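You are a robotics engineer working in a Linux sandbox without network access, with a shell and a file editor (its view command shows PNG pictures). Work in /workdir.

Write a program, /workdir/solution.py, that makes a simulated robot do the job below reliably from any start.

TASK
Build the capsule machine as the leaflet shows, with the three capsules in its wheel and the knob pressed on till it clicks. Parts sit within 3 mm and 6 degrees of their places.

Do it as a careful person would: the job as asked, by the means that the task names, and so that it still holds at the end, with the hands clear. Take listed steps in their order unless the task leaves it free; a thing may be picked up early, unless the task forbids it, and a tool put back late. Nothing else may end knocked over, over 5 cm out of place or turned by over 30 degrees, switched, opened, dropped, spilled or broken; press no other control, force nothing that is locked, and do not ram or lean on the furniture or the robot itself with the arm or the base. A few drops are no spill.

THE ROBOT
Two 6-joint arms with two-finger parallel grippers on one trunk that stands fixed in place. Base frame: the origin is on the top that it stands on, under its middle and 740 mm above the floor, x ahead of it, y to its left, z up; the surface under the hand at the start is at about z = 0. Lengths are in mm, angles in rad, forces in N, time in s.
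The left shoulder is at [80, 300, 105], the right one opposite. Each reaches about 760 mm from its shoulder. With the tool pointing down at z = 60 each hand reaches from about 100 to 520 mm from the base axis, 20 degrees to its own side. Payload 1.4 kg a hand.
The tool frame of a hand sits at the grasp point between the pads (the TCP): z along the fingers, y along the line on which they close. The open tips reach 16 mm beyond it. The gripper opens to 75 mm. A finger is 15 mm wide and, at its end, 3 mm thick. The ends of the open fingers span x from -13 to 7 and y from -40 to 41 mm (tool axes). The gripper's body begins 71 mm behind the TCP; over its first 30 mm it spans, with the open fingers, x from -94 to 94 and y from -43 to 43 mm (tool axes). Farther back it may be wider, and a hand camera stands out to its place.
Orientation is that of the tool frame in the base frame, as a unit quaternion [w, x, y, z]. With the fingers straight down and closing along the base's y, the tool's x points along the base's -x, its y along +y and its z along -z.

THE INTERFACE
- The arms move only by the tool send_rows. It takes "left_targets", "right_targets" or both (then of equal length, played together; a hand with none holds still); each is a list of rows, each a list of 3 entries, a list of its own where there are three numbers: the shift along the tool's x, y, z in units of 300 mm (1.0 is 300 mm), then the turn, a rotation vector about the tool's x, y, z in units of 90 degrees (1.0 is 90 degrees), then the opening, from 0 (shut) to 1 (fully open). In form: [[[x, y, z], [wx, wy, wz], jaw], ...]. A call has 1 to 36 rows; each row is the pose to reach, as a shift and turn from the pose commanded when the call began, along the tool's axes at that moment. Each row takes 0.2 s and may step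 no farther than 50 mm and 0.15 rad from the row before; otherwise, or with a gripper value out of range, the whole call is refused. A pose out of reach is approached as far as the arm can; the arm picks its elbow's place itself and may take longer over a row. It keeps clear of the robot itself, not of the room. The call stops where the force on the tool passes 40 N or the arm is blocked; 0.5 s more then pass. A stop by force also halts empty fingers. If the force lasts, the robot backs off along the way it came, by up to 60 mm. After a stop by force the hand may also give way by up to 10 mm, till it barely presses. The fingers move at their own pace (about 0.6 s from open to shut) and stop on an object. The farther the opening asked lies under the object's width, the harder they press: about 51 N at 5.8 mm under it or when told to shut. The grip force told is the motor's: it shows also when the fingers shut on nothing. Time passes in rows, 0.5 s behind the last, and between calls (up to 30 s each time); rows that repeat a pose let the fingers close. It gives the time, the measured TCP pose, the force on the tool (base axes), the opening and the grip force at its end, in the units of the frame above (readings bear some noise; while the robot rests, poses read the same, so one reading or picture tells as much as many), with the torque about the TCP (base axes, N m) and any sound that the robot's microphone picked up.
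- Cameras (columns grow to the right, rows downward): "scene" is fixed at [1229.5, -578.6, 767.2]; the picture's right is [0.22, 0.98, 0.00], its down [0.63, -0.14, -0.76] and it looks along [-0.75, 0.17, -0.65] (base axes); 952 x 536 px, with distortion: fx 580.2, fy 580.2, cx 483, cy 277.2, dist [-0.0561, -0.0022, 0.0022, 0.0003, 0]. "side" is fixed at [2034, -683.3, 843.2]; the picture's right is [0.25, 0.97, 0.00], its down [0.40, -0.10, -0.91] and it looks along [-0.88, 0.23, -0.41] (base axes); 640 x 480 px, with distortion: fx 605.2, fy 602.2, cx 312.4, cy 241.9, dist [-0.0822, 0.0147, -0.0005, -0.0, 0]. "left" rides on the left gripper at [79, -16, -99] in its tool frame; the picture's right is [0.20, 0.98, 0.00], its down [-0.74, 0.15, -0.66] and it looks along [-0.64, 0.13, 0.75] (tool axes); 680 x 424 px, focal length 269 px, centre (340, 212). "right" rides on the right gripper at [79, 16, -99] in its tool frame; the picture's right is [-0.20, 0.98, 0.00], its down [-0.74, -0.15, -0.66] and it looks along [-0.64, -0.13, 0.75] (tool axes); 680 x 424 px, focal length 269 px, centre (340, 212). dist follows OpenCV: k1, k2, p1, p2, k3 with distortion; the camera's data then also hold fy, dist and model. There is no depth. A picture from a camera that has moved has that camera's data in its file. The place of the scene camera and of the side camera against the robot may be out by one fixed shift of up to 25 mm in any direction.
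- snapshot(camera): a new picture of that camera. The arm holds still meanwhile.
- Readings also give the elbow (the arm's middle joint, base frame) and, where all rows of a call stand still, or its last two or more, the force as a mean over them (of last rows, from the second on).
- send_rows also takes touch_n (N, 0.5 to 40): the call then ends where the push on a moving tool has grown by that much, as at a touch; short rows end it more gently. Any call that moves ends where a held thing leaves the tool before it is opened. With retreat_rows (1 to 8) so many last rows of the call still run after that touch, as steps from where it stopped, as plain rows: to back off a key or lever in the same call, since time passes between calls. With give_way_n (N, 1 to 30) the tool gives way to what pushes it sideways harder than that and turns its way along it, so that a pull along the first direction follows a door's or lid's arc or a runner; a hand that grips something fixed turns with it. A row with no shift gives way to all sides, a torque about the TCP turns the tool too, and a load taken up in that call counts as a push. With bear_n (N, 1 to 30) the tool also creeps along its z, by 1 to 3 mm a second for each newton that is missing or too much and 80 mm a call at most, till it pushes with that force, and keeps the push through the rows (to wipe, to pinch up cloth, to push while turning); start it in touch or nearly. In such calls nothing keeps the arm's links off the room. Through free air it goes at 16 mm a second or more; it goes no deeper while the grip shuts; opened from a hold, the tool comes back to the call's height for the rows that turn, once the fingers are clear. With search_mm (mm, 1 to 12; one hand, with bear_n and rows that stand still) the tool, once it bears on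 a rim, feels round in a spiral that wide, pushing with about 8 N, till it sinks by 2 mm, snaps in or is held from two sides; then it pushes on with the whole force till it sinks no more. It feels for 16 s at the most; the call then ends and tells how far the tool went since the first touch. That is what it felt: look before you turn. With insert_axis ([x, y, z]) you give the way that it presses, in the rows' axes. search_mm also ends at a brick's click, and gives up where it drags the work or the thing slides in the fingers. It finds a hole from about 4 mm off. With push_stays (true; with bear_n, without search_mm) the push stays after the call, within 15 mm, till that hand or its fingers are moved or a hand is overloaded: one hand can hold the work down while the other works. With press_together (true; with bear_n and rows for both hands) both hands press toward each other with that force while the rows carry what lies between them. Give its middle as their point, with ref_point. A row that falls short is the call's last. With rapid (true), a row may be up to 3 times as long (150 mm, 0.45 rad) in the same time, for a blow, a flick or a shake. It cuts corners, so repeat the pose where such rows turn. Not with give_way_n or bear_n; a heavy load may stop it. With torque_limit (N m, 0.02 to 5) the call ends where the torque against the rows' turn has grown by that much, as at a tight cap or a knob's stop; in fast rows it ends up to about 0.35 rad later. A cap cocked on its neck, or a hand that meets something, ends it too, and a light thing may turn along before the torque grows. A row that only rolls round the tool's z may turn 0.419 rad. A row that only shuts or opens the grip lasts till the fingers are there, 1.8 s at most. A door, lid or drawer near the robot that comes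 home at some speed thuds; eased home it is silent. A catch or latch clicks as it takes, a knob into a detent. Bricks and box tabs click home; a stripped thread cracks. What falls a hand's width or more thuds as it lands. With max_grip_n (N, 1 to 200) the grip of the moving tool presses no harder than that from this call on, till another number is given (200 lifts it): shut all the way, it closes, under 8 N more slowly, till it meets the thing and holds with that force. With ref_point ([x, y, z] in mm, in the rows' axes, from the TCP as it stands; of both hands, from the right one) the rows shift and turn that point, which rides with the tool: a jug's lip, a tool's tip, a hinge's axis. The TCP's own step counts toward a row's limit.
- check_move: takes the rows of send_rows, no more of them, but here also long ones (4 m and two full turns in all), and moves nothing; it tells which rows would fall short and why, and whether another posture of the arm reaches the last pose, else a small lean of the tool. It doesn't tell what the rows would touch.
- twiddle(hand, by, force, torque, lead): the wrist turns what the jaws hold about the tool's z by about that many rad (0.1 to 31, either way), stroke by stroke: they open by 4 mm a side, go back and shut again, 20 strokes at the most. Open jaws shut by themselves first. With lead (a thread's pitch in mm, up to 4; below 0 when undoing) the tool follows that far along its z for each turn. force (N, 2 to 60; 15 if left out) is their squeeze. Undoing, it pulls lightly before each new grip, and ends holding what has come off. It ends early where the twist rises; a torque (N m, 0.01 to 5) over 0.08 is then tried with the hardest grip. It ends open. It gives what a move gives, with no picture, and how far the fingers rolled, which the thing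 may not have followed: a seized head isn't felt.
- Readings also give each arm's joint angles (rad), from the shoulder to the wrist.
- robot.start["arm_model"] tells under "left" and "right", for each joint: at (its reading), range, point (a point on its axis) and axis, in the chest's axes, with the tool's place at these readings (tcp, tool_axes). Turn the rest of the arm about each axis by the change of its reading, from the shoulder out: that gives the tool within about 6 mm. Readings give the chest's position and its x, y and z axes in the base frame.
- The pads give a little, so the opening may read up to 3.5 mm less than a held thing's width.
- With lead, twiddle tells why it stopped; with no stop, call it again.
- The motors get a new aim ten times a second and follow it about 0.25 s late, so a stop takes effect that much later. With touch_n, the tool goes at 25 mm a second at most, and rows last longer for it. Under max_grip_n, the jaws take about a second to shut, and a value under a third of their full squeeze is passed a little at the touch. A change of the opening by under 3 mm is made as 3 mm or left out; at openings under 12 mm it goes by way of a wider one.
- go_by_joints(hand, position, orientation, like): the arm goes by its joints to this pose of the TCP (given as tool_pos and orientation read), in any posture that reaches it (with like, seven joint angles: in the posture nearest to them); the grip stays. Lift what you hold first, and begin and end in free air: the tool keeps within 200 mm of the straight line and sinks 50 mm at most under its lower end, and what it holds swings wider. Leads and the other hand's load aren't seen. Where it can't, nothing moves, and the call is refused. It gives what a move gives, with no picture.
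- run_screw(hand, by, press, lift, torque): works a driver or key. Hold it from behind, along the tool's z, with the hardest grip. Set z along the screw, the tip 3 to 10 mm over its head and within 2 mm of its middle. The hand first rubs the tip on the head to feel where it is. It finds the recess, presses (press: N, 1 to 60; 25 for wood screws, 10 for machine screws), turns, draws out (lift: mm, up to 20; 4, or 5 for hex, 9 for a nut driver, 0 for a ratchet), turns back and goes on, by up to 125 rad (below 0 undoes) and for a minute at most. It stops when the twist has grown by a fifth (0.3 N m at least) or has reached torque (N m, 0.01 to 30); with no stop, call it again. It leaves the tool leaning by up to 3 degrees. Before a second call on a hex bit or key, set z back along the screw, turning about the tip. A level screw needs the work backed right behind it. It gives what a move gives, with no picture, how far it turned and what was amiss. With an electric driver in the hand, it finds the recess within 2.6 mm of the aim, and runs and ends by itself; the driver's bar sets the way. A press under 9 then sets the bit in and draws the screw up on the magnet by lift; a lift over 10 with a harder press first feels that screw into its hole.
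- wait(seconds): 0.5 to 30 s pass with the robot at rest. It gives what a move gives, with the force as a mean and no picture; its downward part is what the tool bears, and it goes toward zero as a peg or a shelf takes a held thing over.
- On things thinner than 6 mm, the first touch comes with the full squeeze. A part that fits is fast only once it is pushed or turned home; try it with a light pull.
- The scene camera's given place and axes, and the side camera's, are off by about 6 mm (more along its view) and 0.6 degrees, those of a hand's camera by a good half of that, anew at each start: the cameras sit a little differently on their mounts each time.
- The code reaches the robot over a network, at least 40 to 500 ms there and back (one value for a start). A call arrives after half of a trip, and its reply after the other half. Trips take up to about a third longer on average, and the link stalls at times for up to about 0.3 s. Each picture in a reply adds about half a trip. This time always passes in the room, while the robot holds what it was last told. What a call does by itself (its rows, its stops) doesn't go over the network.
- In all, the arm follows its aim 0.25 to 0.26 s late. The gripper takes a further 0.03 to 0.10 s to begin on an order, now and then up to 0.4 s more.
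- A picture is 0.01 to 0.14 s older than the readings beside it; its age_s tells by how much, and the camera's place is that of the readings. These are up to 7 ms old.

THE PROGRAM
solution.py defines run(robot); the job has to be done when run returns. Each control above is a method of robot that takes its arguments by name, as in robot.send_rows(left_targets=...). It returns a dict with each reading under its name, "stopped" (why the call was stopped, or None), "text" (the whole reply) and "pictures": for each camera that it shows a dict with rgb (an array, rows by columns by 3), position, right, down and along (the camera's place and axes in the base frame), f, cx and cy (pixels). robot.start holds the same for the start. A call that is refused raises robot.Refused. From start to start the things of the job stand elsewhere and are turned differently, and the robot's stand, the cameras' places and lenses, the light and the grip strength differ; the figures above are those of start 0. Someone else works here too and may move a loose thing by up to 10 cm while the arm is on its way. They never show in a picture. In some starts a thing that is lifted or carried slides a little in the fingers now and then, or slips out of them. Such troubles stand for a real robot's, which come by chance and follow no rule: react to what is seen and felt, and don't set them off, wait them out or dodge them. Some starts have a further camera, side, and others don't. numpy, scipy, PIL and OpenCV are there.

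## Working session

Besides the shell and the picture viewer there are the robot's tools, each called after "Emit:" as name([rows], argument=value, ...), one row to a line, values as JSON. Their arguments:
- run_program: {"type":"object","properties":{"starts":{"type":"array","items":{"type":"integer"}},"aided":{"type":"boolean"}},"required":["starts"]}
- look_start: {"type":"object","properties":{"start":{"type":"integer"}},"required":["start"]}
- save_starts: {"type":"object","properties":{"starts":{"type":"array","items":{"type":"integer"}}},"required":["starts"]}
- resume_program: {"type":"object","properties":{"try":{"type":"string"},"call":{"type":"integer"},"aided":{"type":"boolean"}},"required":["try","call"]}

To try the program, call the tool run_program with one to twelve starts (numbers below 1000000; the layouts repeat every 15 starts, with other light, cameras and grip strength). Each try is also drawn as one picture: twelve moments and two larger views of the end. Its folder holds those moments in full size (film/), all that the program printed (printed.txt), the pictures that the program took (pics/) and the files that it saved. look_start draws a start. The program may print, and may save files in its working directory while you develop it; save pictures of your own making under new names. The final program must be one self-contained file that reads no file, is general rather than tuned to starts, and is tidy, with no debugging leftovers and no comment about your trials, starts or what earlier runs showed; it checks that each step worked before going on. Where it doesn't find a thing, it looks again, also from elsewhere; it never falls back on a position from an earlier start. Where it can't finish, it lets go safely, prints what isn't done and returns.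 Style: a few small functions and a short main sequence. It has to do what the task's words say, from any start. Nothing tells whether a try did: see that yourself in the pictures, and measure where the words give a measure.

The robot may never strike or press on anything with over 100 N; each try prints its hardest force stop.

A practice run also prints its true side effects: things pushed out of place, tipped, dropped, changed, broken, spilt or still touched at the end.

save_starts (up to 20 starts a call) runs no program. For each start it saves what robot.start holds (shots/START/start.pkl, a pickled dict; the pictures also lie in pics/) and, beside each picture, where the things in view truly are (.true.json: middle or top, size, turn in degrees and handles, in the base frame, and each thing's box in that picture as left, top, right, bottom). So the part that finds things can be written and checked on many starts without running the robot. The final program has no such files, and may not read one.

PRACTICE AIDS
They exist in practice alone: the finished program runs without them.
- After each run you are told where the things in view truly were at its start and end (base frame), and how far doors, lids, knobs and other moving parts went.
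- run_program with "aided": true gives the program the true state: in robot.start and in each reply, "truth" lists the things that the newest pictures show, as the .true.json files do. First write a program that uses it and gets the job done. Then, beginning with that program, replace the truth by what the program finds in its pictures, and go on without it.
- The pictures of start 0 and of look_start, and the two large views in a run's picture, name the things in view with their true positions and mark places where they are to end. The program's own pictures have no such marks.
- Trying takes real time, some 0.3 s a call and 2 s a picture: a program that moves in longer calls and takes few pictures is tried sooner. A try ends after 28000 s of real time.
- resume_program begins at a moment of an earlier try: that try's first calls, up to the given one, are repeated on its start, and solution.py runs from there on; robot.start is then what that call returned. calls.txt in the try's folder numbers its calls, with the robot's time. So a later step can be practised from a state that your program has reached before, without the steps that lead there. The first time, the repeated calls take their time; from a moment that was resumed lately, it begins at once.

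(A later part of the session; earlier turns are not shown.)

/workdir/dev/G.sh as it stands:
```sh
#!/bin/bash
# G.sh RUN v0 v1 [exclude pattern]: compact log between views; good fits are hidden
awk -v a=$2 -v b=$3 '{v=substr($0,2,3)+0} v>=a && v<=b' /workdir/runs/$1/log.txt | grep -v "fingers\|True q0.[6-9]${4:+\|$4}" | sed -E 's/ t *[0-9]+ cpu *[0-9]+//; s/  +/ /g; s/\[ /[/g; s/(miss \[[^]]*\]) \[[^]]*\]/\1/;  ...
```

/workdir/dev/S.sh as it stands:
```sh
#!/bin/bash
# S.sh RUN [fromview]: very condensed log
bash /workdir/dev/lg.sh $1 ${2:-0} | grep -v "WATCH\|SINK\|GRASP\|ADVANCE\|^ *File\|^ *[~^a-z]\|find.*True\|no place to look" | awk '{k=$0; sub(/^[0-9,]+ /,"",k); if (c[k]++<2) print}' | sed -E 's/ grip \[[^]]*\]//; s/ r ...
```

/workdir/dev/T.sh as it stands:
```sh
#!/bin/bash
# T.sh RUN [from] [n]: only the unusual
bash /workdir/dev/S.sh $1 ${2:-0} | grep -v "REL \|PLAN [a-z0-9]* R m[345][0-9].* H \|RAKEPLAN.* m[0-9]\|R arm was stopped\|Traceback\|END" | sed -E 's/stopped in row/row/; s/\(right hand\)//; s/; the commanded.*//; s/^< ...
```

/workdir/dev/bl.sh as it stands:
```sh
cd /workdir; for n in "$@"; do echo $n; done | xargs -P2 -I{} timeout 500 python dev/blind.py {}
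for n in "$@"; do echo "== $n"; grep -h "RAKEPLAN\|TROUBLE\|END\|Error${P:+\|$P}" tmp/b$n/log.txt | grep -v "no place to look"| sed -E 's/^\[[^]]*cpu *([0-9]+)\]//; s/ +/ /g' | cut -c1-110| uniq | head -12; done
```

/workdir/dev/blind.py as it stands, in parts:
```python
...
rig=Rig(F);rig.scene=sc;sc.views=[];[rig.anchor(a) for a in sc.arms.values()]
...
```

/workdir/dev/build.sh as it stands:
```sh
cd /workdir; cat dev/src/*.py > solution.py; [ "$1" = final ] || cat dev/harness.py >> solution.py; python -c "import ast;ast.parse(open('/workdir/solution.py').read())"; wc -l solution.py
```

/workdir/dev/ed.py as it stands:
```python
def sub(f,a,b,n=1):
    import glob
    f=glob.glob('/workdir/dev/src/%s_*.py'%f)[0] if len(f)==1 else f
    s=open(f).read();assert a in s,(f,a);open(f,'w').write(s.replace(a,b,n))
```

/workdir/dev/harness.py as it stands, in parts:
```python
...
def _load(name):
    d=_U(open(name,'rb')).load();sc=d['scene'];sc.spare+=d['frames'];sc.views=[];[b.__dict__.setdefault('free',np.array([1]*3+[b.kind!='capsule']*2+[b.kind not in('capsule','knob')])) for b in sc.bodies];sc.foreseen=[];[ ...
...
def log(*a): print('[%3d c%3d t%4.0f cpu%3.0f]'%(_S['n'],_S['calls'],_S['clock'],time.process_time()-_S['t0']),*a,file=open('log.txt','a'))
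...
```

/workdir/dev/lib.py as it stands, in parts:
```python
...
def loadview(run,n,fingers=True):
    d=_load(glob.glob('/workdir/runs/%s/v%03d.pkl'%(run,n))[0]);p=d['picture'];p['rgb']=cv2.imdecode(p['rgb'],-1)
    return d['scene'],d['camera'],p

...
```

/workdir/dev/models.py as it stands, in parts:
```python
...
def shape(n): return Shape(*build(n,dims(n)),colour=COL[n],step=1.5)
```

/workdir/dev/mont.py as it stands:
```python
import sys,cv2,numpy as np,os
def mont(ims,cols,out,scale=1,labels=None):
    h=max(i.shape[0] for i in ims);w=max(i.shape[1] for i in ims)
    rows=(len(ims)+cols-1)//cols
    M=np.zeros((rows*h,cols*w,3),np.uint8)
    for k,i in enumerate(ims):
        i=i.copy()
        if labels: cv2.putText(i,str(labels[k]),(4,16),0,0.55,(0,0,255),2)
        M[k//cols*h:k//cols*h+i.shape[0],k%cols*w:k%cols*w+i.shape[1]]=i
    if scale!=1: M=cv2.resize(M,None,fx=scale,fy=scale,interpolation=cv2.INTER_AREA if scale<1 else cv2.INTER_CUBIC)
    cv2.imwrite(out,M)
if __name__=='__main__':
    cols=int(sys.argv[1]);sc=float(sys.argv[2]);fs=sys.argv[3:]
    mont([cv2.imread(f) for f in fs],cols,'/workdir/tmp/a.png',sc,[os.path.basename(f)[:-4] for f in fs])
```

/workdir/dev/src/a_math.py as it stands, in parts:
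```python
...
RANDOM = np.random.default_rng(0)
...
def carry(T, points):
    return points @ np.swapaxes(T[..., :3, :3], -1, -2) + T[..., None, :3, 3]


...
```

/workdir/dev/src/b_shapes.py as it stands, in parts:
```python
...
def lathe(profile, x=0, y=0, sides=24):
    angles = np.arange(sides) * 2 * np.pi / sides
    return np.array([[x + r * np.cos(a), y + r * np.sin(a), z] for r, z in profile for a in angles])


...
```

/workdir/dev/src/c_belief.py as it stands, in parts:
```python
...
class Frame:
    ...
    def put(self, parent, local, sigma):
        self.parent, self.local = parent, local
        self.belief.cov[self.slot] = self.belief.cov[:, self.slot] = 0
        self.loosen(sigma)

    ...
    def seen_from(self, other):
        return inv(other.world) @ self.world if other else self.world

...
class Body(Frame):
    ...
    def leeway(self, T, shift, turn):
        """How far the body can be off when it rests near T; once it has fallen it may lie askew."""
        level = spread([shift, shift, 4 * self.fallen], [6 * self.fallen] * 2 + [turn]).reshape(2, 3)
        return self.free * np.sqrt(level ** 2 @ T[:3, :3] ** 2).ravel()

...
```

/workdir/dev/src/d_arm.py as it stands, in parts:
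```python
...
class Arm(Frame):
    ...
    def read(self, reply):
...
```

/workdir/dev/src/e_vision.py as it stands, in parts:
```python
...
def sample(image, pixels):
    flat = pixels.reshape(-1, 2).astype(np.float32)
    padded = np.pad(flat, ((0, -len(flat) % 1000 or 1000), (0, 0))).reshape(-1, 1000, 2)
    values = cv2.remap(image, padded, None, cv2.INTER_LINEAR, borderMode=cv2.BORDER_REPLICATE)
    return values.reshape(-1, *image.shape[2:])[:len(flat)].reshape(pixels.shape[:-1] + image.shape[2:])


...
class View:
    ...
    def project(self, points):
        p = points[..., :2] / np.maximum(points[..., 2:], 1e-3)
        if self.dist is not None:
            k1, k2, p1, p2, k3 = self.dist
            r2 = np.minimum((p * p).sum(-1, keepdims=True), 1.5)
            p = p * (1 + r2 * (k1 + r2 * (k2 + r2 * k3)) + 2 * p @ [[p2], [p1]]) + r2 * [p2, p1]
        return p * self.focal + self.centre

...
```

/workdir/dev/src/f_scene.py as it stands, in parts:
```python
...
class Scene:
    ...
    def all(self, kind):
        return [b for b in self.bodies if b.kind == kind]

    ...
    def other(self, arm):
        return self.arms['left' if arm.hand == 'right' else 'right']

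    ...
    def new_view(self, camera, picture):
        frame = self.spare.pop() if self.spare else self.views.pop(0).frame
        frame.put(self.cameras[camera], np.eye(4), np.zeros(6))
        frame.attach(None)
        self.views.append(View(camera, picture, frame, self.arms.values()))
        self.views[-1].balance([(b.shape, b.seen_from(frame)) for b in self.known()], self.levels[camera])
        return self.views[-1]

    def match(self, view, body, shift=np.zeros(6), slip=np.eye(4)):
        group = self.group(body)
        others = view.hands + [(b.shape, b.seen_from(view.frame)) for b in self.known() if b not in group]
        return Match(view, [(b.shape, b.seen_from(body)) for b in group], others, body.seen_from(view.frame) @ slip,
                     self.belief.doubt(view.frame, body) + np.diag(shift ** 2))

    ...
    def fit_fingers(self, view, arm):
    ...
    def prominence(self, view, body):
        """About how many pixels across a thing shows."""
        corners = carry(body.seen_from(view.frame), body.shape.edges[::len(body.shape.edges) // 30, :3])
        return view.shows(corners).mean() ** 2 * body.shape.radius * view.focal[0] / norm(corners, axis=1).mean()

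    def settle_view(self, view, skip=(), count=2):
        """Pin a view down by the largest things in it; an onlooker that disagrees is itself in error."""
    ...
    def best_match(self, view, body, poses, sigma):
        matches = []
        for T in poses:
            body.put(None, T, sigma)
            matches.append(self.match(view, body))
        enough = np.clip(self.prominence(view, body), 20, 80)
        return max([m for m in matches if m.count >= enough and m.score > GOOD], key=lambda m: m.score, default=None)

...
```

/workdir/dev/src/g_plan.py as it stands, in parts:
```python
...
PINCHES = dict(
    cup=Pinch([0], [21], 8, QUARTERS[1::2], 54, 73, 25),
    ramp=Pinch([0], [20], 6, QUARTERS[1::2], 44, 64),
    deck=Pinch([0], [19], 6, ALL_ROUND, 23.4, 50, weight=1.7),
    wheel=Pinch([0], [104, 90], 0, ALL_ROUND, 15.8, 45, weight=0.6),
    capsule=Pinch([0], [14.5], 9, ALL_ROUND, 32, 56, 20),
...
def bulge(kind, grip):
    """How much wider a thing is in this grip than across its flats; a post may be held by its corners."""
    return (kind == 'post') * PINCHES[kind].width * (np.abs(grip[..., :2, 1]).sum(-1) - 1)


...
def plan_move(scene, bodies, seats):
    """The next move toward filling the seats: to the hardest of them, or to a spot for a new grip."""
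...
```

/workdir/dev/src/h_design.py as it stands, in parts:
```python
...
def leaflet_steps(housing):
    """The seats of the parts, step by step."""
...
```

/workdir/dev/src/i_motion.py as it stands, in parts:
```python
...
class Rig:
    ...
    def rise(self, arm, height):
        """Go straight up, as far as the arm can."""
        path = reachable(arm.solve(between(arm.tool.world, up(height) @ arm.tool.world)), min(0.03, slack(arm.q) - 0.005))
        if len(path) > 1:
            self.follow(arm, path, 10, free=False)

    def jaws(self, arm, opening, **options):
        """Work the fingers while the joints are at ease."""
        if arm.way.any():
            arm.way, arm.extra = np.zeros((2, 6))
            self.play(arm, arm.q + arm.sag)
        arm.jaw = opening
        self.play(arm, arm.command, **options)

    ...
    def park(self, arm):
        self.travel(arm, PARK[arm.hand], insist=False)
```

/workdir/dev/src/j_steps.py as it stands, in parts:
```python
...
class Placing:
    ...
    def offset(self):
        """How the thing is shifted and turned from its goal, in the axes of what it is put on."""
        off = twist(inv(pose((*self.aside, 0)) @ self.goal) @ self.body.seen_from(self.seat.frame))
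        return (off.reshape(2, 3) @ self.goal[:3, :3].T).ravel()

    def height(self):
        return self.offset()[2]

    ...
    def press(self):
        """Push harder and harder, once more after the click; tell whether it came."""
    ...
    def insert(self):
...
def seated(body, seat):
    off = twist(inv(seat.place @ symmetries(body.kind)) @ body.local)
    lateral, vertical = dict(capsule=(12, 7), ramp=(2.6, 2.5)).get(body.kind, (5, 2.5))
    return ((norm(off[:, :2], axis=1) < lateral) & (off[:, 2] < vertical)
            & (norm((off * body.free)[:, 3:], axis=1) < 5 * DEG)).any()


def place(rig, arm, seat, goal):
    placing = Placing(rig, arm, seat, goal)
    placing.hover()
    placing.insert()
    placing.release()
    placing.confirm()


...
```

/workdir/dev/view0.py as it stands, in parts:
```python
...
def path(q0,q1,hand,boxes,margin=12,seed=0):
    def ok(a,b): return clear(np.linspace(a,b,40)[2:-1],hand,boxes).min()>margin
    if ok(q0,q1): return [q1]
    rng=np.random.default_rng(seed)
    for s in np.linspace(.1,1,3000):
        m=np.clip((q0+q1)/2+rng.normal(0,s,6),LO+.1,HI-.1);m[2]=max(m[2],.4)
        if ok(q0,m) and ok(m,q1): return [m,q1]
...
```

```bash
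cd /workdir && python - <<'E'
import sys;sys.path.insert(0,'dev')
from ed import sub
sub('j',"""    rig.jaws(arm, PINCHES[body.kind].opening)
    rig.approach""","""    rig.park(rig.scene.other(arm))
    rig.jaws(arm, PINCHES[body.kind].opening)
    rig.approach""")
E
cat > dev/K.sh <<'E'
# K.sh kind runs...: offsets seen after each sink
k=$1;shift;for r in "$@"; do echo -n "${r#*start}: "; grep -h "SINK $k\|WATCH $k" $r/log.txt | grep -A1 SINK | grep WATCH | grep -v "m10 *$" | sed -E "s/.*WATCH $k//; s/\|.*//" | awk '{printf "(%s %s z%.0f) ",$1,$2,$3}'; done; echo
E
for k in knob lid deck; do echo $k; bash dev/K.sh $k runs/026_start6[56] runs/030*; done; for k in post pane wheel; do echo $k; bash dev/K.sh $k runs/026_start6[56] runs/030* | sed -E 's/\([^)]* z-?[0-2]\) /./g'; done;  bash dev/G.sh 030_start159 359 364 "view\|None" | head -30
```

```text
knob
65: (-1.7 -0.8 z17) (-2.0 -1.7 z17) (-0.8 0.1 z17) (-0.3 -1.1 z18) (-1.6 -1.6 z17) (-0.4 -1.8 z17) (1.2 -0.1 z2) 66: (2.1 0.2 z3) 152: 153: (1.3 -0.8 z2) 158: 159: (-0.8 -1.7 z17) (-2.2 -3.4 z17) (-2.0 -1.5 z17) (-1.3 -1.5 z17) (-2.3 -1.2 z17) (-1.4 -1.4 z17) (1.6 -0.7 z2) 161: 162: (1.2 0.1 z1) 163: (0.8 -1.2 z1) 70: (-5.0 4.2 z15) (-4.3 3.1 z16) (0.3 0.1 z2) 
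lid
65: (-0.3 0.1 z1) 66: (-1.8 -1.8 z35) (-0.3 0.1 z2) (-1.4 0.2 z1) 152: 153: (-0.3 -0.6 z0) 158: 159: (-0.1 -0.5 z2) 161: 162: (-0.5 -0.2 z1) 163: (0.4 -0.1 z0) 70: (0.5 -1.4 z1) 
deck
65: (0.1 -0.2 z0) 66: (0.2 0.1 z-0) 152: (0.2 -0.3 z-0) 153: (-0.0 -0.1 z-0) 158: 159: (-0.3 0.4 z-0) 161: (0.1 0.2 z-0) 162: (-0.1 0.1 z0) 163: (-0.1 -0.0 z0) 70: (0.7 0.2 z0) 
post
65: ....66: ....152: .(-1.1 1.5 z28) ..153: ....158: 159: ....161: ...162: .(-2.2 0.7 z28) ...163: ....70: .....
pane
65: ..(-0.8 -1.2 z-3) (-0.7 0.4 z12) (1.7 -0.9 z12) (1.0 -0.2 z12) (1.7 -0.0 z11) ..66: (2.7 -0.6 z4) .(3.6 0.8 z4) (0.1 2.6 z5) (0.2 -0.3 z5) 152: 153: (0.0 -0.4 z-4) ..(-0.9 1.2 z3) 158: 159: ...(-2.1 1.9 z57) .161: 162: ..(-0.5 -0.0 z3) (-0.5 0.3 z12) ..163: (0.8 -0.8 z-8) ..(-0.7 3.8 z6) .70: ....
wheel
65: (-4.3 9.5 z-8) (-2.0 -0.8 z21) .66: ..152: (-2.6 2.0 z-11) ..(-3.0 -3.1 z21) .153: (-5.4 6.2 z-7) .158: 159: (-8.1 5.1 z-7) ..161: ..162: .(-8.5 1.0 z-6) .163: .(-8.1 -1.6 z-6) .(-6.0 -3.6 z-10) .70: (-2.7 0.7 z-4) ...
359,1195 housing True q0.51 n109 s0.2 | -1.7 1.3 1.5 0.3 0.2 0
359,1195 WATCH knob -0.1 -0.4 23.5 0 -0.1 -0.1 | m15 
359,1196 move r 4 to [285 -308 223] miss [-1.1 -0.4 -2.9] F [1 1 2]
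359,1197 move r 1 to [285 -308 221] miss [-0 0.6 1 ] F [2 0 2]
359,1198 move r 3 to [285 -308 220] miss [0.8 -0.7 1 ] F [1 -0 1]
359,1199 move r 1 to [285 -308 220] miss [0.9 -0 0.5] F [-1 0 -3]
359,1200 move r 1 to [285 -308 220] miss [1.2 0.4 0.4] F [-1 -1 -2]
359,1201 move r 5 to [285 -308 215] miss [1.3 -0.4 5.1] F [-0 0 4]
359,1202 move r 5 to [285 -308 215] miss [1.1 0.4 4.2] F [-2 -1 6]
359,1203 move r 5 to [285 -308 215] miss [1 -0 4.1] F [-1 -0 10]
359,1204 move r 5 to [285 -308 214] miss [1.5 0.4 4.1] F [-1 -1 12]
359,1204 SINK knob -0.9 -1.5 14.7 -0.5 0.4 0 | m15 
361,1206 housing True q0.50 n114 s0.2 | -1.6 1.4 1.6 0.2 0.2 0
361,1206 WATCH knob -2.0 -1.5 17.0 -0.7 0.8 -0.1 | m15 
361,1207 move r 7 to [287 -309 227] miss [2 -0.2 1.3] F [-1 0 -2]
363,1209 housing False q0.49 n109 s0.2 | 0 0 0 0 0 0
363,1209 WATCH knob -0.2 -1.8 23.1 -0.4 0.4 -0.1 | m15 
363,1210 move r 2 to [287 -310 226] miss [0.6 -0.2 0.4] F [-1 0 -2]
```

```bash
cd /workdir && python - <<'E'
import sys;sys.path.insert(0,'dev')
from ed import sub
sub('h',"POST_TOP + 20, 15)","POST_TOP + 20, 19)")
sub('j',"""        for self.aside in [(0, 0), (0, 0), (1.2, 0), (-1.2, 0), (0, 1.2), (0, -1.2)]:
""","""        for k in range(6):
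""")
sub('j',"self.height() < self.mouth - 2 and self.press()","self.height() < self.mouth - 6 and self.press()")
sub('j',"""            self.rig.rise(self.arm, self.mouth + 9 - self.height())
""","""            self.aside = np.clip(0.3 * self.aside - 0.7 * self.offset()[:2] + RANDOM.normal(0, 0.3 * k, 2), -2.5, 2.5)
            self.rig.rise(self.arm, self.mouth + 9 - self.height())
""")
sub('b',"lathe([(19.2, 0), (19.2, 18.6), (16.5, 21.6)])","lathe([(19.3, 0), (19.3, 18.7), (16.6, 21.7)])")
E
time (E=2 P="PLAN post" bash dev/bl.sh 2 11 8 12 | grep -v "RAKEPLAN.*merit" | sed -E 's/grip \[[^]]*\]//; s/ -?0\.0//g' | tr '\n' ' ')
```

```text
== 2  PLAN post2 right merit 51 tilt 24  to housing 68.0 68.0 80.0  PLAN post0 right merit 52 tilt 24  to housing -68.0 -68.0 80.0  PLAN post1 right merit 51 tilt 24  to housing -68.0 68.0 80.0 -90.0  PLAN post3 left merit 36 tilt 56  to housing 68.0 -68.0 80.0 90.0  END [] == 11  PLAN post0 right merit 46 tilt 40  to housing 68.0 68.0 80.0 180.0  PLAN post3 right merit 52 tilt 32  to housing 68.0 -68.0 80.0 90.0  PLAN post1 right merit 52 tilt 24  to housing -68.0 68.0 80.0 180.0  PLAN post2 left merit 41 tilt 64  to housing -68.0 -68.0 80.0 -90.0  END [] == 8  PLAN post0 right merit 49 tilt 16  to housing 68.0 68.0 80.0  TROUBLE no clear way for the right arm  PLAN post1 right merit 49 tilt 16  to housing 68.0 68.0 80.0  PLAN post3 right merit 45 tilt 48  to housing -68.0 68.0 80.0  PLAN post2 right merit 48 tilt 24  to housing -68.0 -68.0 80.0 -90.0  PLAN post0 left merit 48 tilt 32  to housing 68.0 -68.0 80.0 90.0  END [] == 12  PLAN post1 right merit 38 tilt 16  to housing 68.0 68.0 80.0 -90.0  PLAN post0 right merit 51 tilt 24  to housing -68.0 -68.0 80.0  TROUBLE no clear way for the right arm  PLAN post3 right merit 49 tilt 24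  to housing 68.0 -68.0 80.0 -90.0  PLAN post2 right merit 49 tilt 16  to housing -68.0 68.0 80.0 -90.0  END [] 
real	2m40.038s
user	5m6.522s
sys	0m4.012s
```

```bash
cd /workdir && cat > tmp/p6.py <<'E'
exec(open('/workdir/dev/lib.py').read())
for run,call in(('030_start152',1282),('030_start152',1297),('030_start161',741)):
    c=max(int(f.split('/c')[-1][:-4]) for f in glob.glob('/workdir/runs/%s/c*.pkl'%run) if int(f.split('/c')[-1][:-4])<=call)
    sc=_load('/workdir/runs/%s/c%03d.pkl'%(run,c))['scene']
    b=[p for p in sc.all('post') if not p.seat];b[0].found=True
    seats=[s for s in leaflet_steps(sc.housing)[5] if all(norm(s.place[:2,3]-p.local[:2,3])>9 for p in sc.all('post') if p.seat)]
    t=time.time();p=plan_move(sc,b,seats);print(p.arm.hand,round(p.merit),bulge('post',p.grip),p.grip[:3,2],p.grip[:3,3],p.goal[:3,3],p.goal[2,2],round(time.time()-t))
E
python tmp/p6.py && bash dev/build.sh
```

```text
right 43 8.052558883257653 [ 0.24  0.14 -0.96] [-2.15 -1.24 78.65] [ 434.5  -113.57    0.  ] 1.0 7
right 40 9.11269837220808 [ 0.1   0.1  -0.99] [-0.89 -0.89 78.91] [381.01 -61.     0.  ] 1.0 13
left 36 8.052558883257644 [-0.78 -0.45 -0.44] [ 7.01  4.04 60.95] [416.67 -96.05   0.  ] 1.0 7
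2127 solution.py
```

Emit:
run_program(starts=[167,176,173,165,166,169,172,179])

```text
start 167: the simulator could not run this start; take another

start 176: the program ran to its end; ended at 2873 s after 1577 calls; force stops 0; side effects: none; picture: runs/031_start176/film.png
truly, at the start (base frame, mm): machine housing middle [439.0, -226.0, 54.0], turned -44.0 degrees; capsule ramp middle [279.0, -384.0, 20.0], turned 3.0 degrees; catch cup middle [265.0, 90.0, 14.0], turned -14.0 degrees; deck plate middle [506.0, -433.0, 14.0], turned 141.0 degrees; dosing wheel middle [729.0, -448.0, 59.0], turned 39.0 degrees; prize capsule middle [816.0, -386.0, 15.0], turned 8.0 degrees; prize capsule middle [617.0, -561.0, 15.0], turned 172.0 degrees; prize capsule middle [529.0, -591.0, 15.0], turned -89.0 degrees; grooved post middle [147.0, -46.0, 47.0], turned 125.0 degrees; window pane middle [294.0, -70.0, 52.0], turned 144.0 degrees; grooved post middle [194.0, 109.0, 47.0], turned 140.0 degrees; window pane middle [265.0, -111.0, 52.0], turned 144.0 degrees; grooved post middle [33.0, -183.0, 47.0], turned 120.0 degrees; window pane middle [235.0, -151.0, 52.0], turned 144.0 degrees; grooved post middle [137.0, 13.0, 47.0], turned 172.0 degrees; window pane middle [206.0, -192.0, 52.0], turned 144.0 degrees
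truly, at the end (base frame, mm): machine housing middle [439.0, -226.0, 54.0], turned -44.0 degrees; capsule ramp middle [429.0, -237.0, 30.0], turned -44.0 degrees; catch cup middle [385.0, -282.0, 20.0], turned -43.0 degrees; deck plate middle [459.0, -205.0, 86.0], turned -44.0 degrees; dosing wheel middle [460.0, -205.0, 139.0], turned 46.0 degrees; prize capsule middle [435.0, -182.0, 95.0], turned -20.0 degrees; prize capsule middle [482.0, -179.0, 95.0], turned 104.0 degrees; prize capsule middle [483.0, -229.0, 95.0], turned -34.0 degrees; grooved post middle [556.0, -203.0, 127.0], turned 138.0 degrees; window pane middle [506.0, -156.0, 122.0], turned 137.0 degrees; grooved post middle [457.0, -108.0, 127.0], turned 136.0 degrees; window pane middle [413.0, -255.0, 122.0], turned 137.0 degrees; grooved post middle [363.0, -207.0, 127.0], turned -134.0 degrees; window pane middle [509.0, -252.0, 122.0], turned -133.0 degrees; grooved post middle [462.0, -301.0, 127.0], turned 46.0 degrees; window pane middle [410.0, -158.0, 122.0], turned -134.0 degrees
The capsule machine is built.

start 173: the program ran to its end; ended at 2762 s after 2038 calls; force stops 2, the hardest at 40 N; side effects: caps pane is still touched; picture: runs/031_start173/film.png
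truly, at the start (base frame, mm): machine housing middle [304.0, -184.0, 54.0], turned 130.0 degrees; capsule ramp middle [424.0, -63.0, 20.0], turned 73.0 degrees; catch cup middle [367.0, 3.0, 14.0], turned -55.0 degrees; deck plate middle [418.0, -381.0, 14.0], turned -29.0 degrees; dosing wheel middle [553.0, -608.0, 59.0], turned 102.0 degrees; prize capsule middle [660.0, -389.0, 15.0], turned -113.0 degrees; prize capsule middle [480.0, -514.0, 15.0], turned -63.0 degrees; prize capsule middle [713.0, -475.0, 15.0], turned -101.0 degrees; grooved post middle [119.0, 96.0, 47.0], turned 163.0 degrees; window pane middle [207.0, -22.0, 52.0], turned 136.0 degrees; grooved post middle [204.0, 111.0, 47.0], turned 146.0 degrees; window pane middle [173.0, -58.0, 52.0], turned 136.0 degrees; grooved post middle [12.0, -147.0, 47.0], turned 172.0 degrees; window pane middle [138.0, -94.0, 52.0], turned 136.0 degrees; grooved post middle [-46.0, -71.0, 47.0], turned 141.0 degrees; window pane middle [103.0, -130.0, 52.0], turned 136.0 degrees
truly, at the end (base frame, mm): machine housing middle [304.0, -184.0, 54.0], turned 130.0 degrees; capsule ramp middle [315.0, -175.0, 30.0], turned 130.0 degrees; catch cup middle [363.0, -136.0, 20.0], turned 130.0 degrees; deck plate middle [281.0, -204.0, 86.0], turned 130.0 degrees; dosing wheel middle [281.0, -204.0, 139.0], turned 129.0 degrees; prize capsule middle [250.0, -184.0, 96.0], turned -104.0 degrees; prize capsule middle [254.0, -226.0, 95.0], turned -30.0 degrees; prize capsule middle [295.0, -238.0, 96.0], turned -118.0 degrees; grooved post middle [272.0, -299.0, 127.0], turned 130.0 degrees; window pane middle [238.0, -150.0, 122.0], turned -140.0 degrees; grooved post middle [185.0, -195.0, 127.0], turned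 130.0 degrees; window pane middle [324.0, -256.0, 122.0], turned 40.0 degrees; grooved post middle [377.0, -212.0, 127.0], turned 130.0 degrees; window pane middle [184.0, -36.0, 64.0], turned 117.0 degrees; grooved post middle [290.0, -107.0, 127.0], turned 40.0 degrees; window pane middle [334.0, -160.0, 122.0], turned 130.0 degrees
Stopped: the left arm was stopped: stopped in row 3 (left hand): the force on the tool passed its limit at 40 N (the readings are from after the stop); the commanded pose is now the measured one
The left hand is not clear: the left arm is held up
Not in place: pane, lid, knob

start 165: the simulator could not run this start; take another

start 166: the program ran to its end; ended at 1838 s after 1231 calls; force stops 0; side effects: none; picture: runs/031_start166/film.png
truly, at the start (base frame, mm): machine housing middle [354.0, -309.0, 54.0], turned -48.0 degrees; capsule ramp middle [519.0, -171.0, 20.0], turned 91.0 degrees; catch cup middle [354.0, -2.0, 14.0], turned -57.0 degrees; deck plate middle [491.0, -435.0, 14.0], turned 137.0 degrees; dosing wheel middle [617.0, -591.0, 59.0], turned 167.0 degrees; prize capsule middle [705.0, -500.0, 15.0], turned -63.0 degrees; prize capsule middle [775.0, -555.0, 15.0], turned -97.0 degrees; prize capsule middle [759.0, -465.0, 15.0], turned 114.0 degrees; grooved post middle [239.0, 66.0, 47.0], turned 145.0 degrees; window pane middle [259.0, -117.0, 52.0], turned 144.0 degrees; grooved post middle [134.0, 56.0, 47.0], turned 135.0 degrees; window pane middle [229.0, -157.0, 52.0], turned 144.0 degrees; grooved post middle [66.0, -135.0, 47.0], turned 117.0 degrees; window pane middle [199.0, -197.0, 52.0], turned 144.0 degrees; grooved post middle [-7.0, -126.0, 47.0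], turned 132.0 degrees; window pane middle [169.0, -238.0, 52.0], turned 144.0 degrees
truly, at the end (base frame, mm): machine housing middle [354.0, -310.0, 54.0], turned -48.0 degrees; capsule ramp middle [344.0, -319.0, 30.0], turned -48.0 degrees; catch cup middle [297.0, -361.0, 20.0], turned -48.0 degrees; deck plate middle [377.0, -290.0, 86.0], turned -48.0 degrees; dosing wheel middle [377.0, -290.0, 139.0], turned -138.0 degrees; prize capsule middle [401.0, -311.0, 95.0], turned -143.0 degrees; prize capsule middle [408.0, -274.0, 94.0], turned -150.0 degrees; prize capsule middle [351.0, -263.0, 95.0], turned 61.0 degrees; grooved post middle [472.0, -295.0, 127.0], turned 135.0 degrees; window pane middle [427.0, -245.0, 122.0], turned 131.0 degrees; grooved post middle [280.0, -284.0, 127.0], turned 41.0 degrees; window pane middle [422.0, -341.0, 122.0], turned -138.0 degrees; grooved post middle [382.0, -194.0, 127.0], turned 135.0 degrees; window pane middle [326.0, -335.0, 122.0], turned 132.0 degrees; grooved post middle [371.0, -386.0, 127.0], turned 132.0 degrees; window pane middle [332.0, -240.0, 122.0], turned -138.0 degrees
The capsule machine is built.

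start 169: the program ran to its end; ended at 1852 s after 1212 calls; force stops 0; side effects: none; picture: runs/031_start169/film.png
truly, at the start (base frame, mm): machine housing middle [405.0, -261.0, 54.0], turned 136.0 degrees; capsule ramp middle [377.0, -68.0, 20.0], turned -118.0 degrees; catch cup middle [522.0, -142.0, 14.0], turned -155.0 degrees; deck plate middle [488.0, -458.0, 14.0], turned -138.0 degrees; dosing wheel middle [593.0, -649.0, 59.0], turned -160.0 degrees; prize capsule middle [569.0, -191.0, 15.0], turned -135.0 degrees; prize capsule middle [664.0, -486.0, 15.0], turned -143.0 degrees; prize capsule middle [725.0, -429.0, 15.0], turned -152.0 degrees; grooved post middle [278.0, -46.0, 47.0], turned 95.0 degrees; window pane middle [264.0, -127.0, 52.0], turned 143.0 degrees; grooved post middle [96.0, 19.0, 47.0], turned 166.0 degrees; window pane middle [234.0, -166.0, 52.0], turned 143.0 degrees; grooved post middle [157.0, 0.0, 47.0], turned 152.0 degrees; window pane middle [204.0, -206.0, 52.0], turned 143.0 degrees; grooved post middle [110.0, -68.0, 47.0], turned 153.0 degrees; window pane middle [173.0, -246.0, 52.0], turned 143.0 degrees
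truly, at the end (base frame, mm): machine housing middle [405.0, -261.0, 54.0], turned 136.0 degrees; capsule ramp middle [415.0, -251.0, 30.0], turned 136.0 degrees; catch cup middle [459.0, -207.0, 20.0], turned 136.0 degrees; deck plate middle [384.0, -283.0, 86.0], turned 136.0 degrees; dosing wheel middle [384.0, -283.0, 139.0], turned -44.0 degrees; prize capsule middle [361.0, -306.0, 95.0], turned -55.0 degrees; prize capsule middle [362.0, -258.0, 95.0], turned -135.0 degrees; prize capsule middle [412.0, -307.0, 94.0], turned 80.0 degrees; grooved post middle [383.0, -186.0, 127.0], turned 136.0 degrees; window pane middle [432.0, -235.0, 122.0], turned 136.0 degrees; grooved post middle [386.0, -379.0, 127.0], turned -44.0 degrees; window pane middle [433.0, -330.0, 122.0], turned -134.0 degrees; grooved post middle [288.0, -284.0, 127.0], turned 46.0 degrees; window pane middle [337.0, -332.0, 122.0], turned 136.0 degrees; grooved post middle [480.0, -282.0, 127.0], turned 47.0 degrees; window pane middle [336.0, -236.0, 122.0], turned -134.0 degrees
The capsule machine is built.

start 172: the program ran to its end; ended at 1743 s after 1256 calls; force stops 0; side effects: none; picture: runs/031_start172/film.png
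truly, at the start (base frame, mm): machine housing middle [383.0, -247.0, 54.0], turned 141.0 degrees; capsule ramp middle [446.0, -63.0, 20.0], turned -118.0 degrees; catch cup middle [524.0, -126.0, 14.0], turned -110.0 degrees; deck plate middle [472.0, -432.0, 14.0], turned 134.0 degrees; dosing wheel middle [623.0, -526.0, 59.0], turned -54.0 degrees; prize capsule middle [688.0, -625.0, 15.0], turned -54.0 degrees; prize capsule middle [717.0, -428.0, 15.0], turned 116.0 degrees; prize capsule middle [772.0, -519.0, 15.0], turned 11.0 degrees; grooved post middle [233.0, 51.0, 47.0], turned 147.0 degrees; window pane middle [249.0, -101.0, 52.0], turned 139.0 degrees; grooved post middle [167.0, -3.0, 47.0], turned 108.0 degrees; window pane middle [216.0, -139.0, 52.0], turned 139.0 degrees; grooved post middle [74.0, -128.0, 47.0], turned 139.0 degrees; window pane middle [184.0, -176.0, 52.0], turned 139.0 degrees; grooved post middle [18.0, -174.0, 47.0], turned 176.0 degrees; window pane middle [151.0, -214.0, 52.0], turned 139.0 degrees
truly, at the end (base frame, mm): machine housing middle [383.0, -247.0, 54.0], turned 141.0 degrees; capsule ramp middle [391.0, -236.0, 30.0], turned 141.0 degrees; catch cup middle [432.0, -188.0, 20.0], turned 141.0 degrees; deck plate middle [363.0, -270.0, 86.0], turned 141.0 degrees; dosing wheel middle [364.0, -271.0, 139.0], turned -40.0 degrees; prize capsule middle [390.0, -291.0, 95.0], turned -47.0 degrees; prize capsule middle [340.0, -296.0, 95.0], turned -153.0 degrees; prize capsule middle [337.0, -248.0, 95.0], turned -25.0 degrees; grooved post middle [268.0, -279.0, 127.0], turned 50.0 degrees; window pane middle [416.0, -313.0, 122.0], turned -129.0 degrees; grooved post middle [354.0, -174.0, 127.0],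 turned 52.0 degrees; window pane middle [407.0, -217.0, 122.0], turned 140.0 degrees; grooved post middle [459.0, -261.0, 127.0], turned 52.0 degrees; window pane middle [311.0, -227.0, 122.0], turned -130.0 degrees; grooved post middle [373.0, -366.0, 127.0], turned 51.0 degrees; window pane middle [321.0, -324.0, 122.0], turned 140.0 degrees
The capsule machine is built.

start 179: the program ran to its end; ended at 1096 s after 739 calls; force stops 0; side effects: none; picture: runs/031_start179/film.png
truly, at the start (base frame, mm): machine housing middle [375.0, -269.0, 54.0], turned 146.0 degrees; capsule ramp middle [446.0, -74.0, 20.0], turned 106.0 degrees; catch cup middle [317.0, 84.0, 14.0], turned 144.0 degrees; deck plate middle [489.0, -456.0, 14.0], turned 136.0 degrees; dosing wheel middle [644.0, -656.0, 59.0], turned 168.0 degrees; prize capsule middle [522.0, -604.0, 15.0], turned 159.0 degrees; prize capsule middle [594.0, -536.0, 15.0], turned -166.0 degrees; prize capsule middle [729.0, -578.0, 15.0], turned -93.0 degrees; grooved post middle [203.0, 12.0, 47.0], turned 140.0 degrees; window pane middle [290.0, -81.0, 52.0], turned 127.0 degrees; grooved post middle [162.0, -7.0, 47.0], turned 142.0 degrees; window pane middle [250.0, -111.0, 52.0], turned 127.0 degrees; grooved post middle [60.0, -170.0, 47.0], turned 130.0 degrees; window pane middle [210.0, -141.0, 52.0], turned 127.0 degrees; grooved post middle [65.0, -103.0, 47.0], turned 157.0 degrees; window pane middle [170.0, -171.0, 52.0], turned 127.0 degrees
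truly, at the end (base frame, mm): machine housing middle [375.0, -268.0, 54.0], turned 146.0 degrees; capsule ramp middle [383.0, -256.0, 30.0], turned 146.0 degrees; catch cup middle [418.0, -205.0, 20.0], turned 146.0 degrees; deck plate middle [359.0, -294.0, 86.0], turned 146.0 degrees; dosing wheel middle [359.0, -295.0, 139.0], turned -124.0 degrees; prize capsule middle [339.0, -321.0, 95.0], turned -130.0 degrees; prize capsule middle [328.0, -276.0, 95.0], turned -163.0 degrees; prize capsule middle [382.0, -324.0, 95.0], turned -98.0 degrees; grooved post middle [203.0, 12.0, 47.0], turned 140.0 degrees; window pane middle [290.0, -81.0, 52.0], turned 127.0 degrees; grooved post middle [162.0, -7.0, 47.0], turned 142.0 degrees; window pane middle [250.0, -111.0, 52.0], turned 127.0 degrees; grooved post middle [60.0, -170.0, 47.0], turned 130.0 degrees; window pane middle [210.0, -141.0, 52.0], turned 127.0 degrees; grooved post middle [65.0, -103.0, 47.0], turned 157.0 degrees; window pane middle [170.0, -171.0, 52.0], turned 127.0 degrees
Stopped: no grip brings the capsule to its place
Not in place: capsule, post, post, post, post, pane, pane, pane, pane, lid, knob
```

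```bash
cd /workdir; for s in 179 173 176; do echo "== $s"; bash dev/T.sh 031_start$s 10 30 | cut -c1-100; done
```

```text
== 179
25,77 PLAN ramp R m29 tilt 16 to H 0 -44 10 0 0 0
74,242 ! ramp does not go in
75,248 PLAN ramp R m24 tilt 16 to table 398 -78 0 0 0 60
114,390 ! wheel has moved
140,478 PLAN wheel R m39 tilt 80 to table 720 -429 0 0 0 0
165,555 PLAN capsule1 R m29 tilt 16 to H -34 0 120 0 0 150
183,612 ! capsule does not sit in its place
214,712 TROUBLE no grip brings the capsule to its place
215,719 TROUBLE no grip brings the capsule to its place
== 173
10,30 find post3 False 
12,33 PLAN cup R m35 tilt 8 to table 327 -8.4 0 0 0 60
104,344 PLAN wheel R m40 tilt 88 to table 597 -518 0 0 0 0
149,487 ! capsule is not where it was
227,742 PLAN post3 R m44 tilt 48 to table 454 -343 0 0 0 -90
228,749 ! post has moved
229,756 PLAN post3 R m43 tilt 24 to table 454 -343 0 0 0 -90
298,1001 PLAN pane0 R m33 tilt 8 to rack 0 75 10 0 0 0
317,1064 PLAN pane0 left m42 tilt 56 to H 0 -68 94 0 0 180
334,1118 PLAN pane1 R m-4 tilt 8 to rack 0 75 10 0 0 0
353,1180 ! R arm is held up F[-1. 0. 21.] dq[ 0.1 -4.1 -3.7 2.7 2.8 -0. ]
354,1184 PLAN pane1 R m-5 tilt 8 to rack 0 75 10 0 0 0
402,1342 ! pane does not go in
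403,1347 PLAN pane1 R m-4 tilt 15 to rack 0 75 10 0 0 0
445,1470 ! pane does not go in
446,1475 PLAN pane1 R m-7 tilt 16 to rack 0 75 10 0 0 0
491,1609 PLAN pane1 R m-10 tilt 18 to rack 0 75 10 0 0 0
510,1664 PLAN pane1 left m-2 tilt 56 to H 0 68 80 0 0 180
515,1687 TROUBLE no clear way for the left arm
515,1687 TROUBLE no clear way for the left arm
516,1691 PLAN pane1 left m-12 tilt 53 to rack 0 75 10 0 0 0
556,1828 ! left arm is held up F[-4. 6. 15.] dq[-0.7 -2. -2.1 -1.5 -0.5 2.4]
557,1832 PLAN pane1 left m-12 tilt 63 to rack 0 75 10 0 0 0
563,1848 ! left arm is held up F[-8. 11. 17.] dq[-0.5 -3.1 -1.1 2.2 0.9 1.5]
564,1852 PLAN pane1 left m-12 tilt 66 to rack 0 75 10 0 0 0
568,1862 ! left arm is held up F[-4. 5. 15.] dq[-0.3 -3.1 -2.4 -3.4 1.9 -1.6]
569,1866 PLAN pane1 left m-11 tilt 63 to rack 0 75 10 0 0 0
579,1896 ! left arm is held up F[-4. 8. 16.] dq[-0.2 -2.8 -1.4 -1.5 0.1 0.8]
580,1900 PLAN pane1 left m-11 tilt 70 to rack 0 75 10 0 0 0
602,1965 said ['row 3 (left hand): the force on the tool passed its limit at 40 N (the re
== 176
10,28 PLAN cup R m25 tilt 24 to H 0 -107 6.0 0 0 0
79,272 PLAN wheel R m43 tilt 91 to table 473 -502 0 0 0 0
121,411 PLAN capsule1 R m16 tilt 48 to H 34 0 110 0 0 105
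122,418 ! capsule is not where it was
125,427 PLAN capsule0 R m16 tilt 48 to H 34 0 110 0 0 165
126,432 ! capsule is not where it was
129,441 PLAN capsule0 R m17 tilt 40 to H 34 0 110 0 0 -150
133,456 PLAN capsule0 R m11 tilt 40 to table 189 -398 0 0 0 -30
143,502 PLAN capsule0 R m21 tilt 32 to H 34 0 100 0 0 -135
147,517 PLAN capsule0 R m16 tilt 24 to H 34 0 100 0 0 75
151,532 PLAN capsule0 R m15 tilt 32 to H 34 0 100 0 0 -105
155,546 PLAN capsule0 R m14 tilt 48 to H 34 0 110 0 0 -165
159,561 PLAN capsule0 R m13 tilt 48 to H 34 0 110 0 0 75
176,607 TROUBLE no grip brings the capsule to its place
179,619 PLAN capsule1 R m-9 tilt 48 to table 560 -413 0 0 0 15
189,663 PLAN capsule1 R m14 tilt 40 to H 0 34 120 0 0 -45
193,678 PLAN capsule1 R m-8 tilt 24 to table 489 -378 0 0 0 0
204,731 PLAN capsule1 R m14 tilt 40 to H 0 34 120 0 0 -60
208,746 PLAN capsule1 R m5 tilt 24 to table 560 -413 0 0 0 -15
218,784 PLAN capsule1 R m14 tilt 40 to H 0 34 120 0 0 -75
222,799 PLAN capsule1 R m5 tilt 24 to table 489 -378 0 0 0 15
232,843 PLAN capsule1 R m14 tilt 40 to H 0 34 120 0 0 -45
298,1077 PLAN post1 left m36 tilt 64 to table 221 -9.4 0 0 0 90
301,1091 said ["left hand out of reach, approached as far as the arm can: row 1 (row 1: the arm woul
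301,1093 said ["left hand out of reach, approached as far as the arm can: row 3 (row 3: the arm woul
301,1095 said ["left hand out of reach, approached as far as the arm can: row 3 (row 3: the arm woul
301,1097 said ["left hand out of reach, approached as far as the arm can: row 3 (row 3: the arm woul
301,1099 said ["left hand out of reach, approached as far as the arm can: row 2 (row 2: the arm woul
302,1102 said ["left hand out of reach, approached as far as the arm can: row 2 (row 2: the arm woul
302,1104 said ["left hand out of reach, approached as far as the arm can: row 3 (row 3: the arm woul
```

```bash
cd /workdir && bash dev/G.sh 031_start179 176 186 "view\|move" | grep -v "None" | head -24; grep "fit v1[78][0-9] *capsule" runs/031_start179/log.txt | sed -E 's/.*fit//; s/ +/ /g' | sed -n '8,16p'; python dev/show.py 031_start179 3 1.3 179:170,40,340,300o 181:170,40,340,300o 183:170,40,340,300o; bash dev/G.sh 031_start176 143 151 "view\|move\|None" | head -14
```

```text
176,594 housing True q0.51 n183 s0.3 | 1.4 1.9 1.5 0.6 -0.3 0
176,594 WATCH capsule -0.8 -0.8 9.6 -0.3 0.4 0.1 | m0 
176,597 SINK capsule 0.7 -0.1 -0.2 0.3 -0.5 0 | m0 
178,599 housing True q0.53 n174 s0.3 | 1.8 1.8 1.1 0.4 -0.5 -0.3
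178,599 WATCH capsule 1.1 -0.3 -0.4 0.3 -0.6 0.2 | m0 
178,603 RELEASE capsule 0 0 -40 0 0 0 | m0 
180,605 housing True q0.52 n180 s1.1 | 1.4 1.6 0.9 0.3 -0.2 -0.1
180,605 capsule1 True q0.59 n35 s0.3 | 2.2 0.3 -2.1 0 0 0
183,612 TROUBLE the capsule does not sit in its place
183,618 ADVANCE capsule
184,619 PLAN capsule0 right merit 43 tilt 32 grip [-2 4 22] to housing 0 34.0 110 0 0 -45.0
 v179 capsule1 None q0.75 n12 s1.5 | 5.8 -10.1 2.1 0.0 0.0 0.0
 v180 capsule1 True q0.59 n35 s0.3 | 2.2 0.3 -2.1 0.0 -0.0 0.0
 v181 capsule1 True q0.76 n34 s0.3 | -0.9 -0.8 2.1 -0.0 -0.0 0.0
 v182 capsule1 True q0.75 n28 s0.2 | 1.1 0.9 -0.7 0.0 0.0 0.0
 v183 capsule1 True q0.68 n34 s0.1 | -0.4 0.2 -1.0 0.0 0.0 -0.0
 v184 capsule0 True q0.77 n33 s0.4 | 0.0 0.0 -0.0 0.0 0.0 0.0
 v184 capsule2 True q0.75 n29 s0.2 | -0.0 -0.0 -0.0 -0.0 0.0 -0.0
 v186 capsule0 True q0.81 n61 s1.3 | 0.3 -1.5 -0.1 -0.1 -0.0 -0.0
 v187 capsule0 True q0.81 n60 s1.8 | 0.4 -0.5 -0.8 0.1 0.0 0.0
143,502 PLAN capsule0 right merit 21 tilt 32 grip [1 5 22] to housing 34.0 0 100 0 0 -135.0
144,507 TROUBLE the capsule is not where it was
144,512 ADVANCE capsule
147,517 find capsule0 True 191.6 -395.6 -1.5 0 0.1 -9.8
147,517 PLAN capsule0 right merit 16 tilt 24 grip [-3 -3 23] to housing 34.0 0 100 0 0 75.0
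148,522 TROUBLE the capsule is not where it was
148,527 ADVANCE capsule
151,532 find capsule0 True 192.2 -395.5 -1.7 0 0.1 22.2
151,532 PLAN capsule0 right merit 15 tilt 32 grip [3 3 22] to housing 34.0 0 100 0 0 -105.0
```

View /workdir/tmp/a.png

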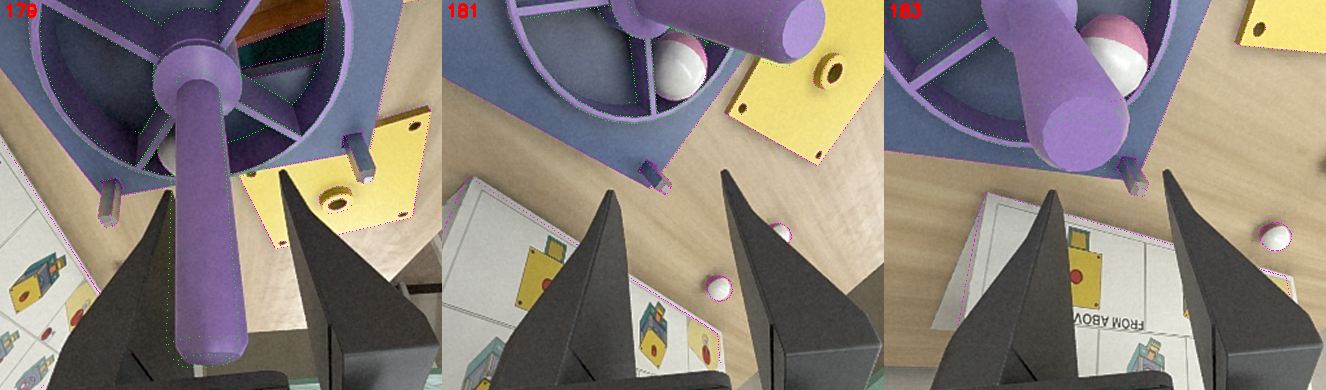

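```bash
cd /workdir && python dev/show.py 031_start176 4 1.6 122:230,90,200,170o 126:230,90,200,170o 144:230,90,200,170o 148:230,90,200,170o 152:230,90,200,170 190:230,90,200,170o 205:230,90,200,170o 233:230,90,200,170o; cat > tmp/p7.py <<'E'
exec(open('/workdir/dev/lib.py').read())
for n in (122,126,144,148,152,190,205,219,233):
    sc,cam,p=loadview('031_start176',n);v=sc.new_view(cam,p);a=sc.arms[cam];sc.fit_fingers(v,a)
    b=min(sc.all('capsule'),key=lambda b:norm(b.seen_from(a.tool)[:3,3]));sc.settle_view(v,[b]);T=b.world
    b.put(None,T,b.leeway(T,5,8));m=sc.match(v,b);px=v.project(carry(b.seen_from(v.frame),15*Z))
    print(n,m.count,round(m.quality,2),round(m.score,2),round(sc.prominence(v,b)),sample(v.tone,px),sc.levels[cam][-1])
E
python tmp/p7.py
```

```text
122 47 0.76 0.75 53 [[ 0.05 -0.11  0.98]] [  0.14  -0.23 159.24]
126 49 0.73 0.72 53 [[ 0.05 -0.1   0.98]] [  0.15  -0.26 149.99]
144 40 0.87 0.86 44 [[ 0.02 -0.07  1.05]] [  0.14  -0.24 154.02]
148 44 0.87 0.87 44 [[ 0.01 -0.06  1.33]] [  0.17  -0.29 111.59]
152 40 0.87 0.87 44 [[ 0.   -0.07  1.06]] [  0.17  -0.29 108.91]
190 42 0.86 0.86 44 [[ 0.   -0.05  1.49]] [  0.14  -0.24 162.99]
205 42 0.86 0.86 43 [[ 0.   -0.05  1.52]] [  0.15  -0.25 154.35]
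219 42 0.87 0.87 44 [[ 0.01 -0.06  1.37]] [  0.15  -0.26 143.9 ]
233 44 0.87 0.86 44 [[-0.   -0.06  1.41]] [  0.14  -0.25 139.16]
```

View /workdir/tmp/a.png

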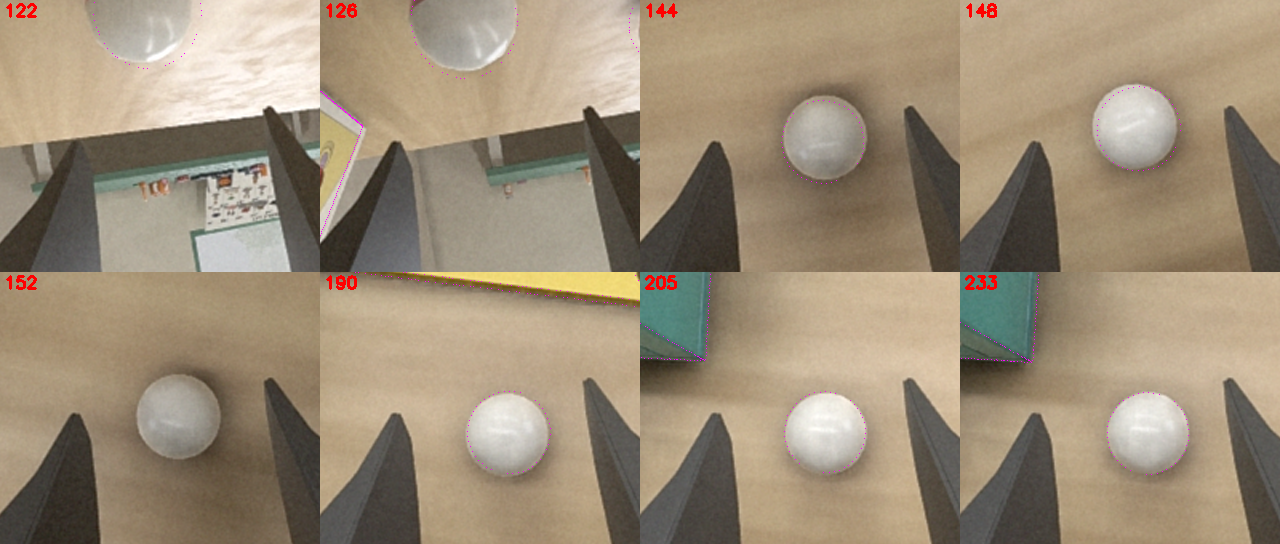

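```bash
cd /workdir && python - <<'E'
import sys;sys.path.insert(0,'dev')
from ed import sub
sub('f',"np.clip(self.prominence(view, body), 20, 80)","np.clip(self.prominence(view, body), 20, min(body.shape.radius, 80))")
sub('j',"capsule=(12, 7)","capsule=(19, 7)")
E
cat > dev/U.sh <<'E'
# U.sh runs...: counts of troubles
for r in "$@"; do echo -n "${r#*start}: "; grep -h "TROUBLE\|said.*reach" $r/log.txt | sed -E 's/^\[ *([0-9]+)[^]]*\] *(TROUBLE|said)/\1/; s/ F\[.*//; s/ the / /g; s/\[.(left|right) hand out.*would (.*); short.*/\1 \2/; s/: .*//' | awk '{v=$1;$1="";if(!($0 in c))o[n++]=$0;c[$0]=c[$0] (k[$0]++<5?" " v:"+")} END{for(i=0;i<n;i++)printf "%s:%s;",o[i],c[o[i]]}'; echo; done
E
bash dev/U.sh runs/031*; bash dev/G.sh 031_start176 192 193 "view\|None" | head -12; python dev/near.py 031_start176 1092
```

```text
166: 
169: 
172: 
173:  capsule is not where it was: 149; post has moved: 228; no place to look from for left arm: 304 340; right arm is held up: 353; pane does not go in: 402 445 490; no clear way for left arm: 515 515; no place to look from for right arm: 517 558 565 570 581++++; left arm is held up: 556 563 568 579 606++++; left arm was stopped: 602 614;
176:  capsule is not where it was: 122 126 130 144 148+++++; no grip brings capsule to its place: 176; left meet robot's body: 301 301 301 301 301+++++;
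179:  ramp does not go in: 74; wheel has moved: 114; capsule does not sit in its place: 183; no grip brings capsule to its place: 214 215 216 217 218+;
192,677 move r 343 to [465 -363 249] miss [1.2 -1.6 -0.9] F [-1 -1 -0]
193,678 find capsule1 True 553.2 -411.2 -2.1 0 0 -17.0
193,678 PLAN capsule1 right merit -8 tilt 24 grip [-4 0 23] to table 489.8 -378.3 0 0 0 0
193,682 move r 211 to [549 -409 60] miss [0.1 -0.5 -0.4] F [-1 0 1]
1092 left [-83.  15. 121. -17.  34.  18.] other 58 50 | post1 fing82 9 @[ -4. -27.  14.]
```

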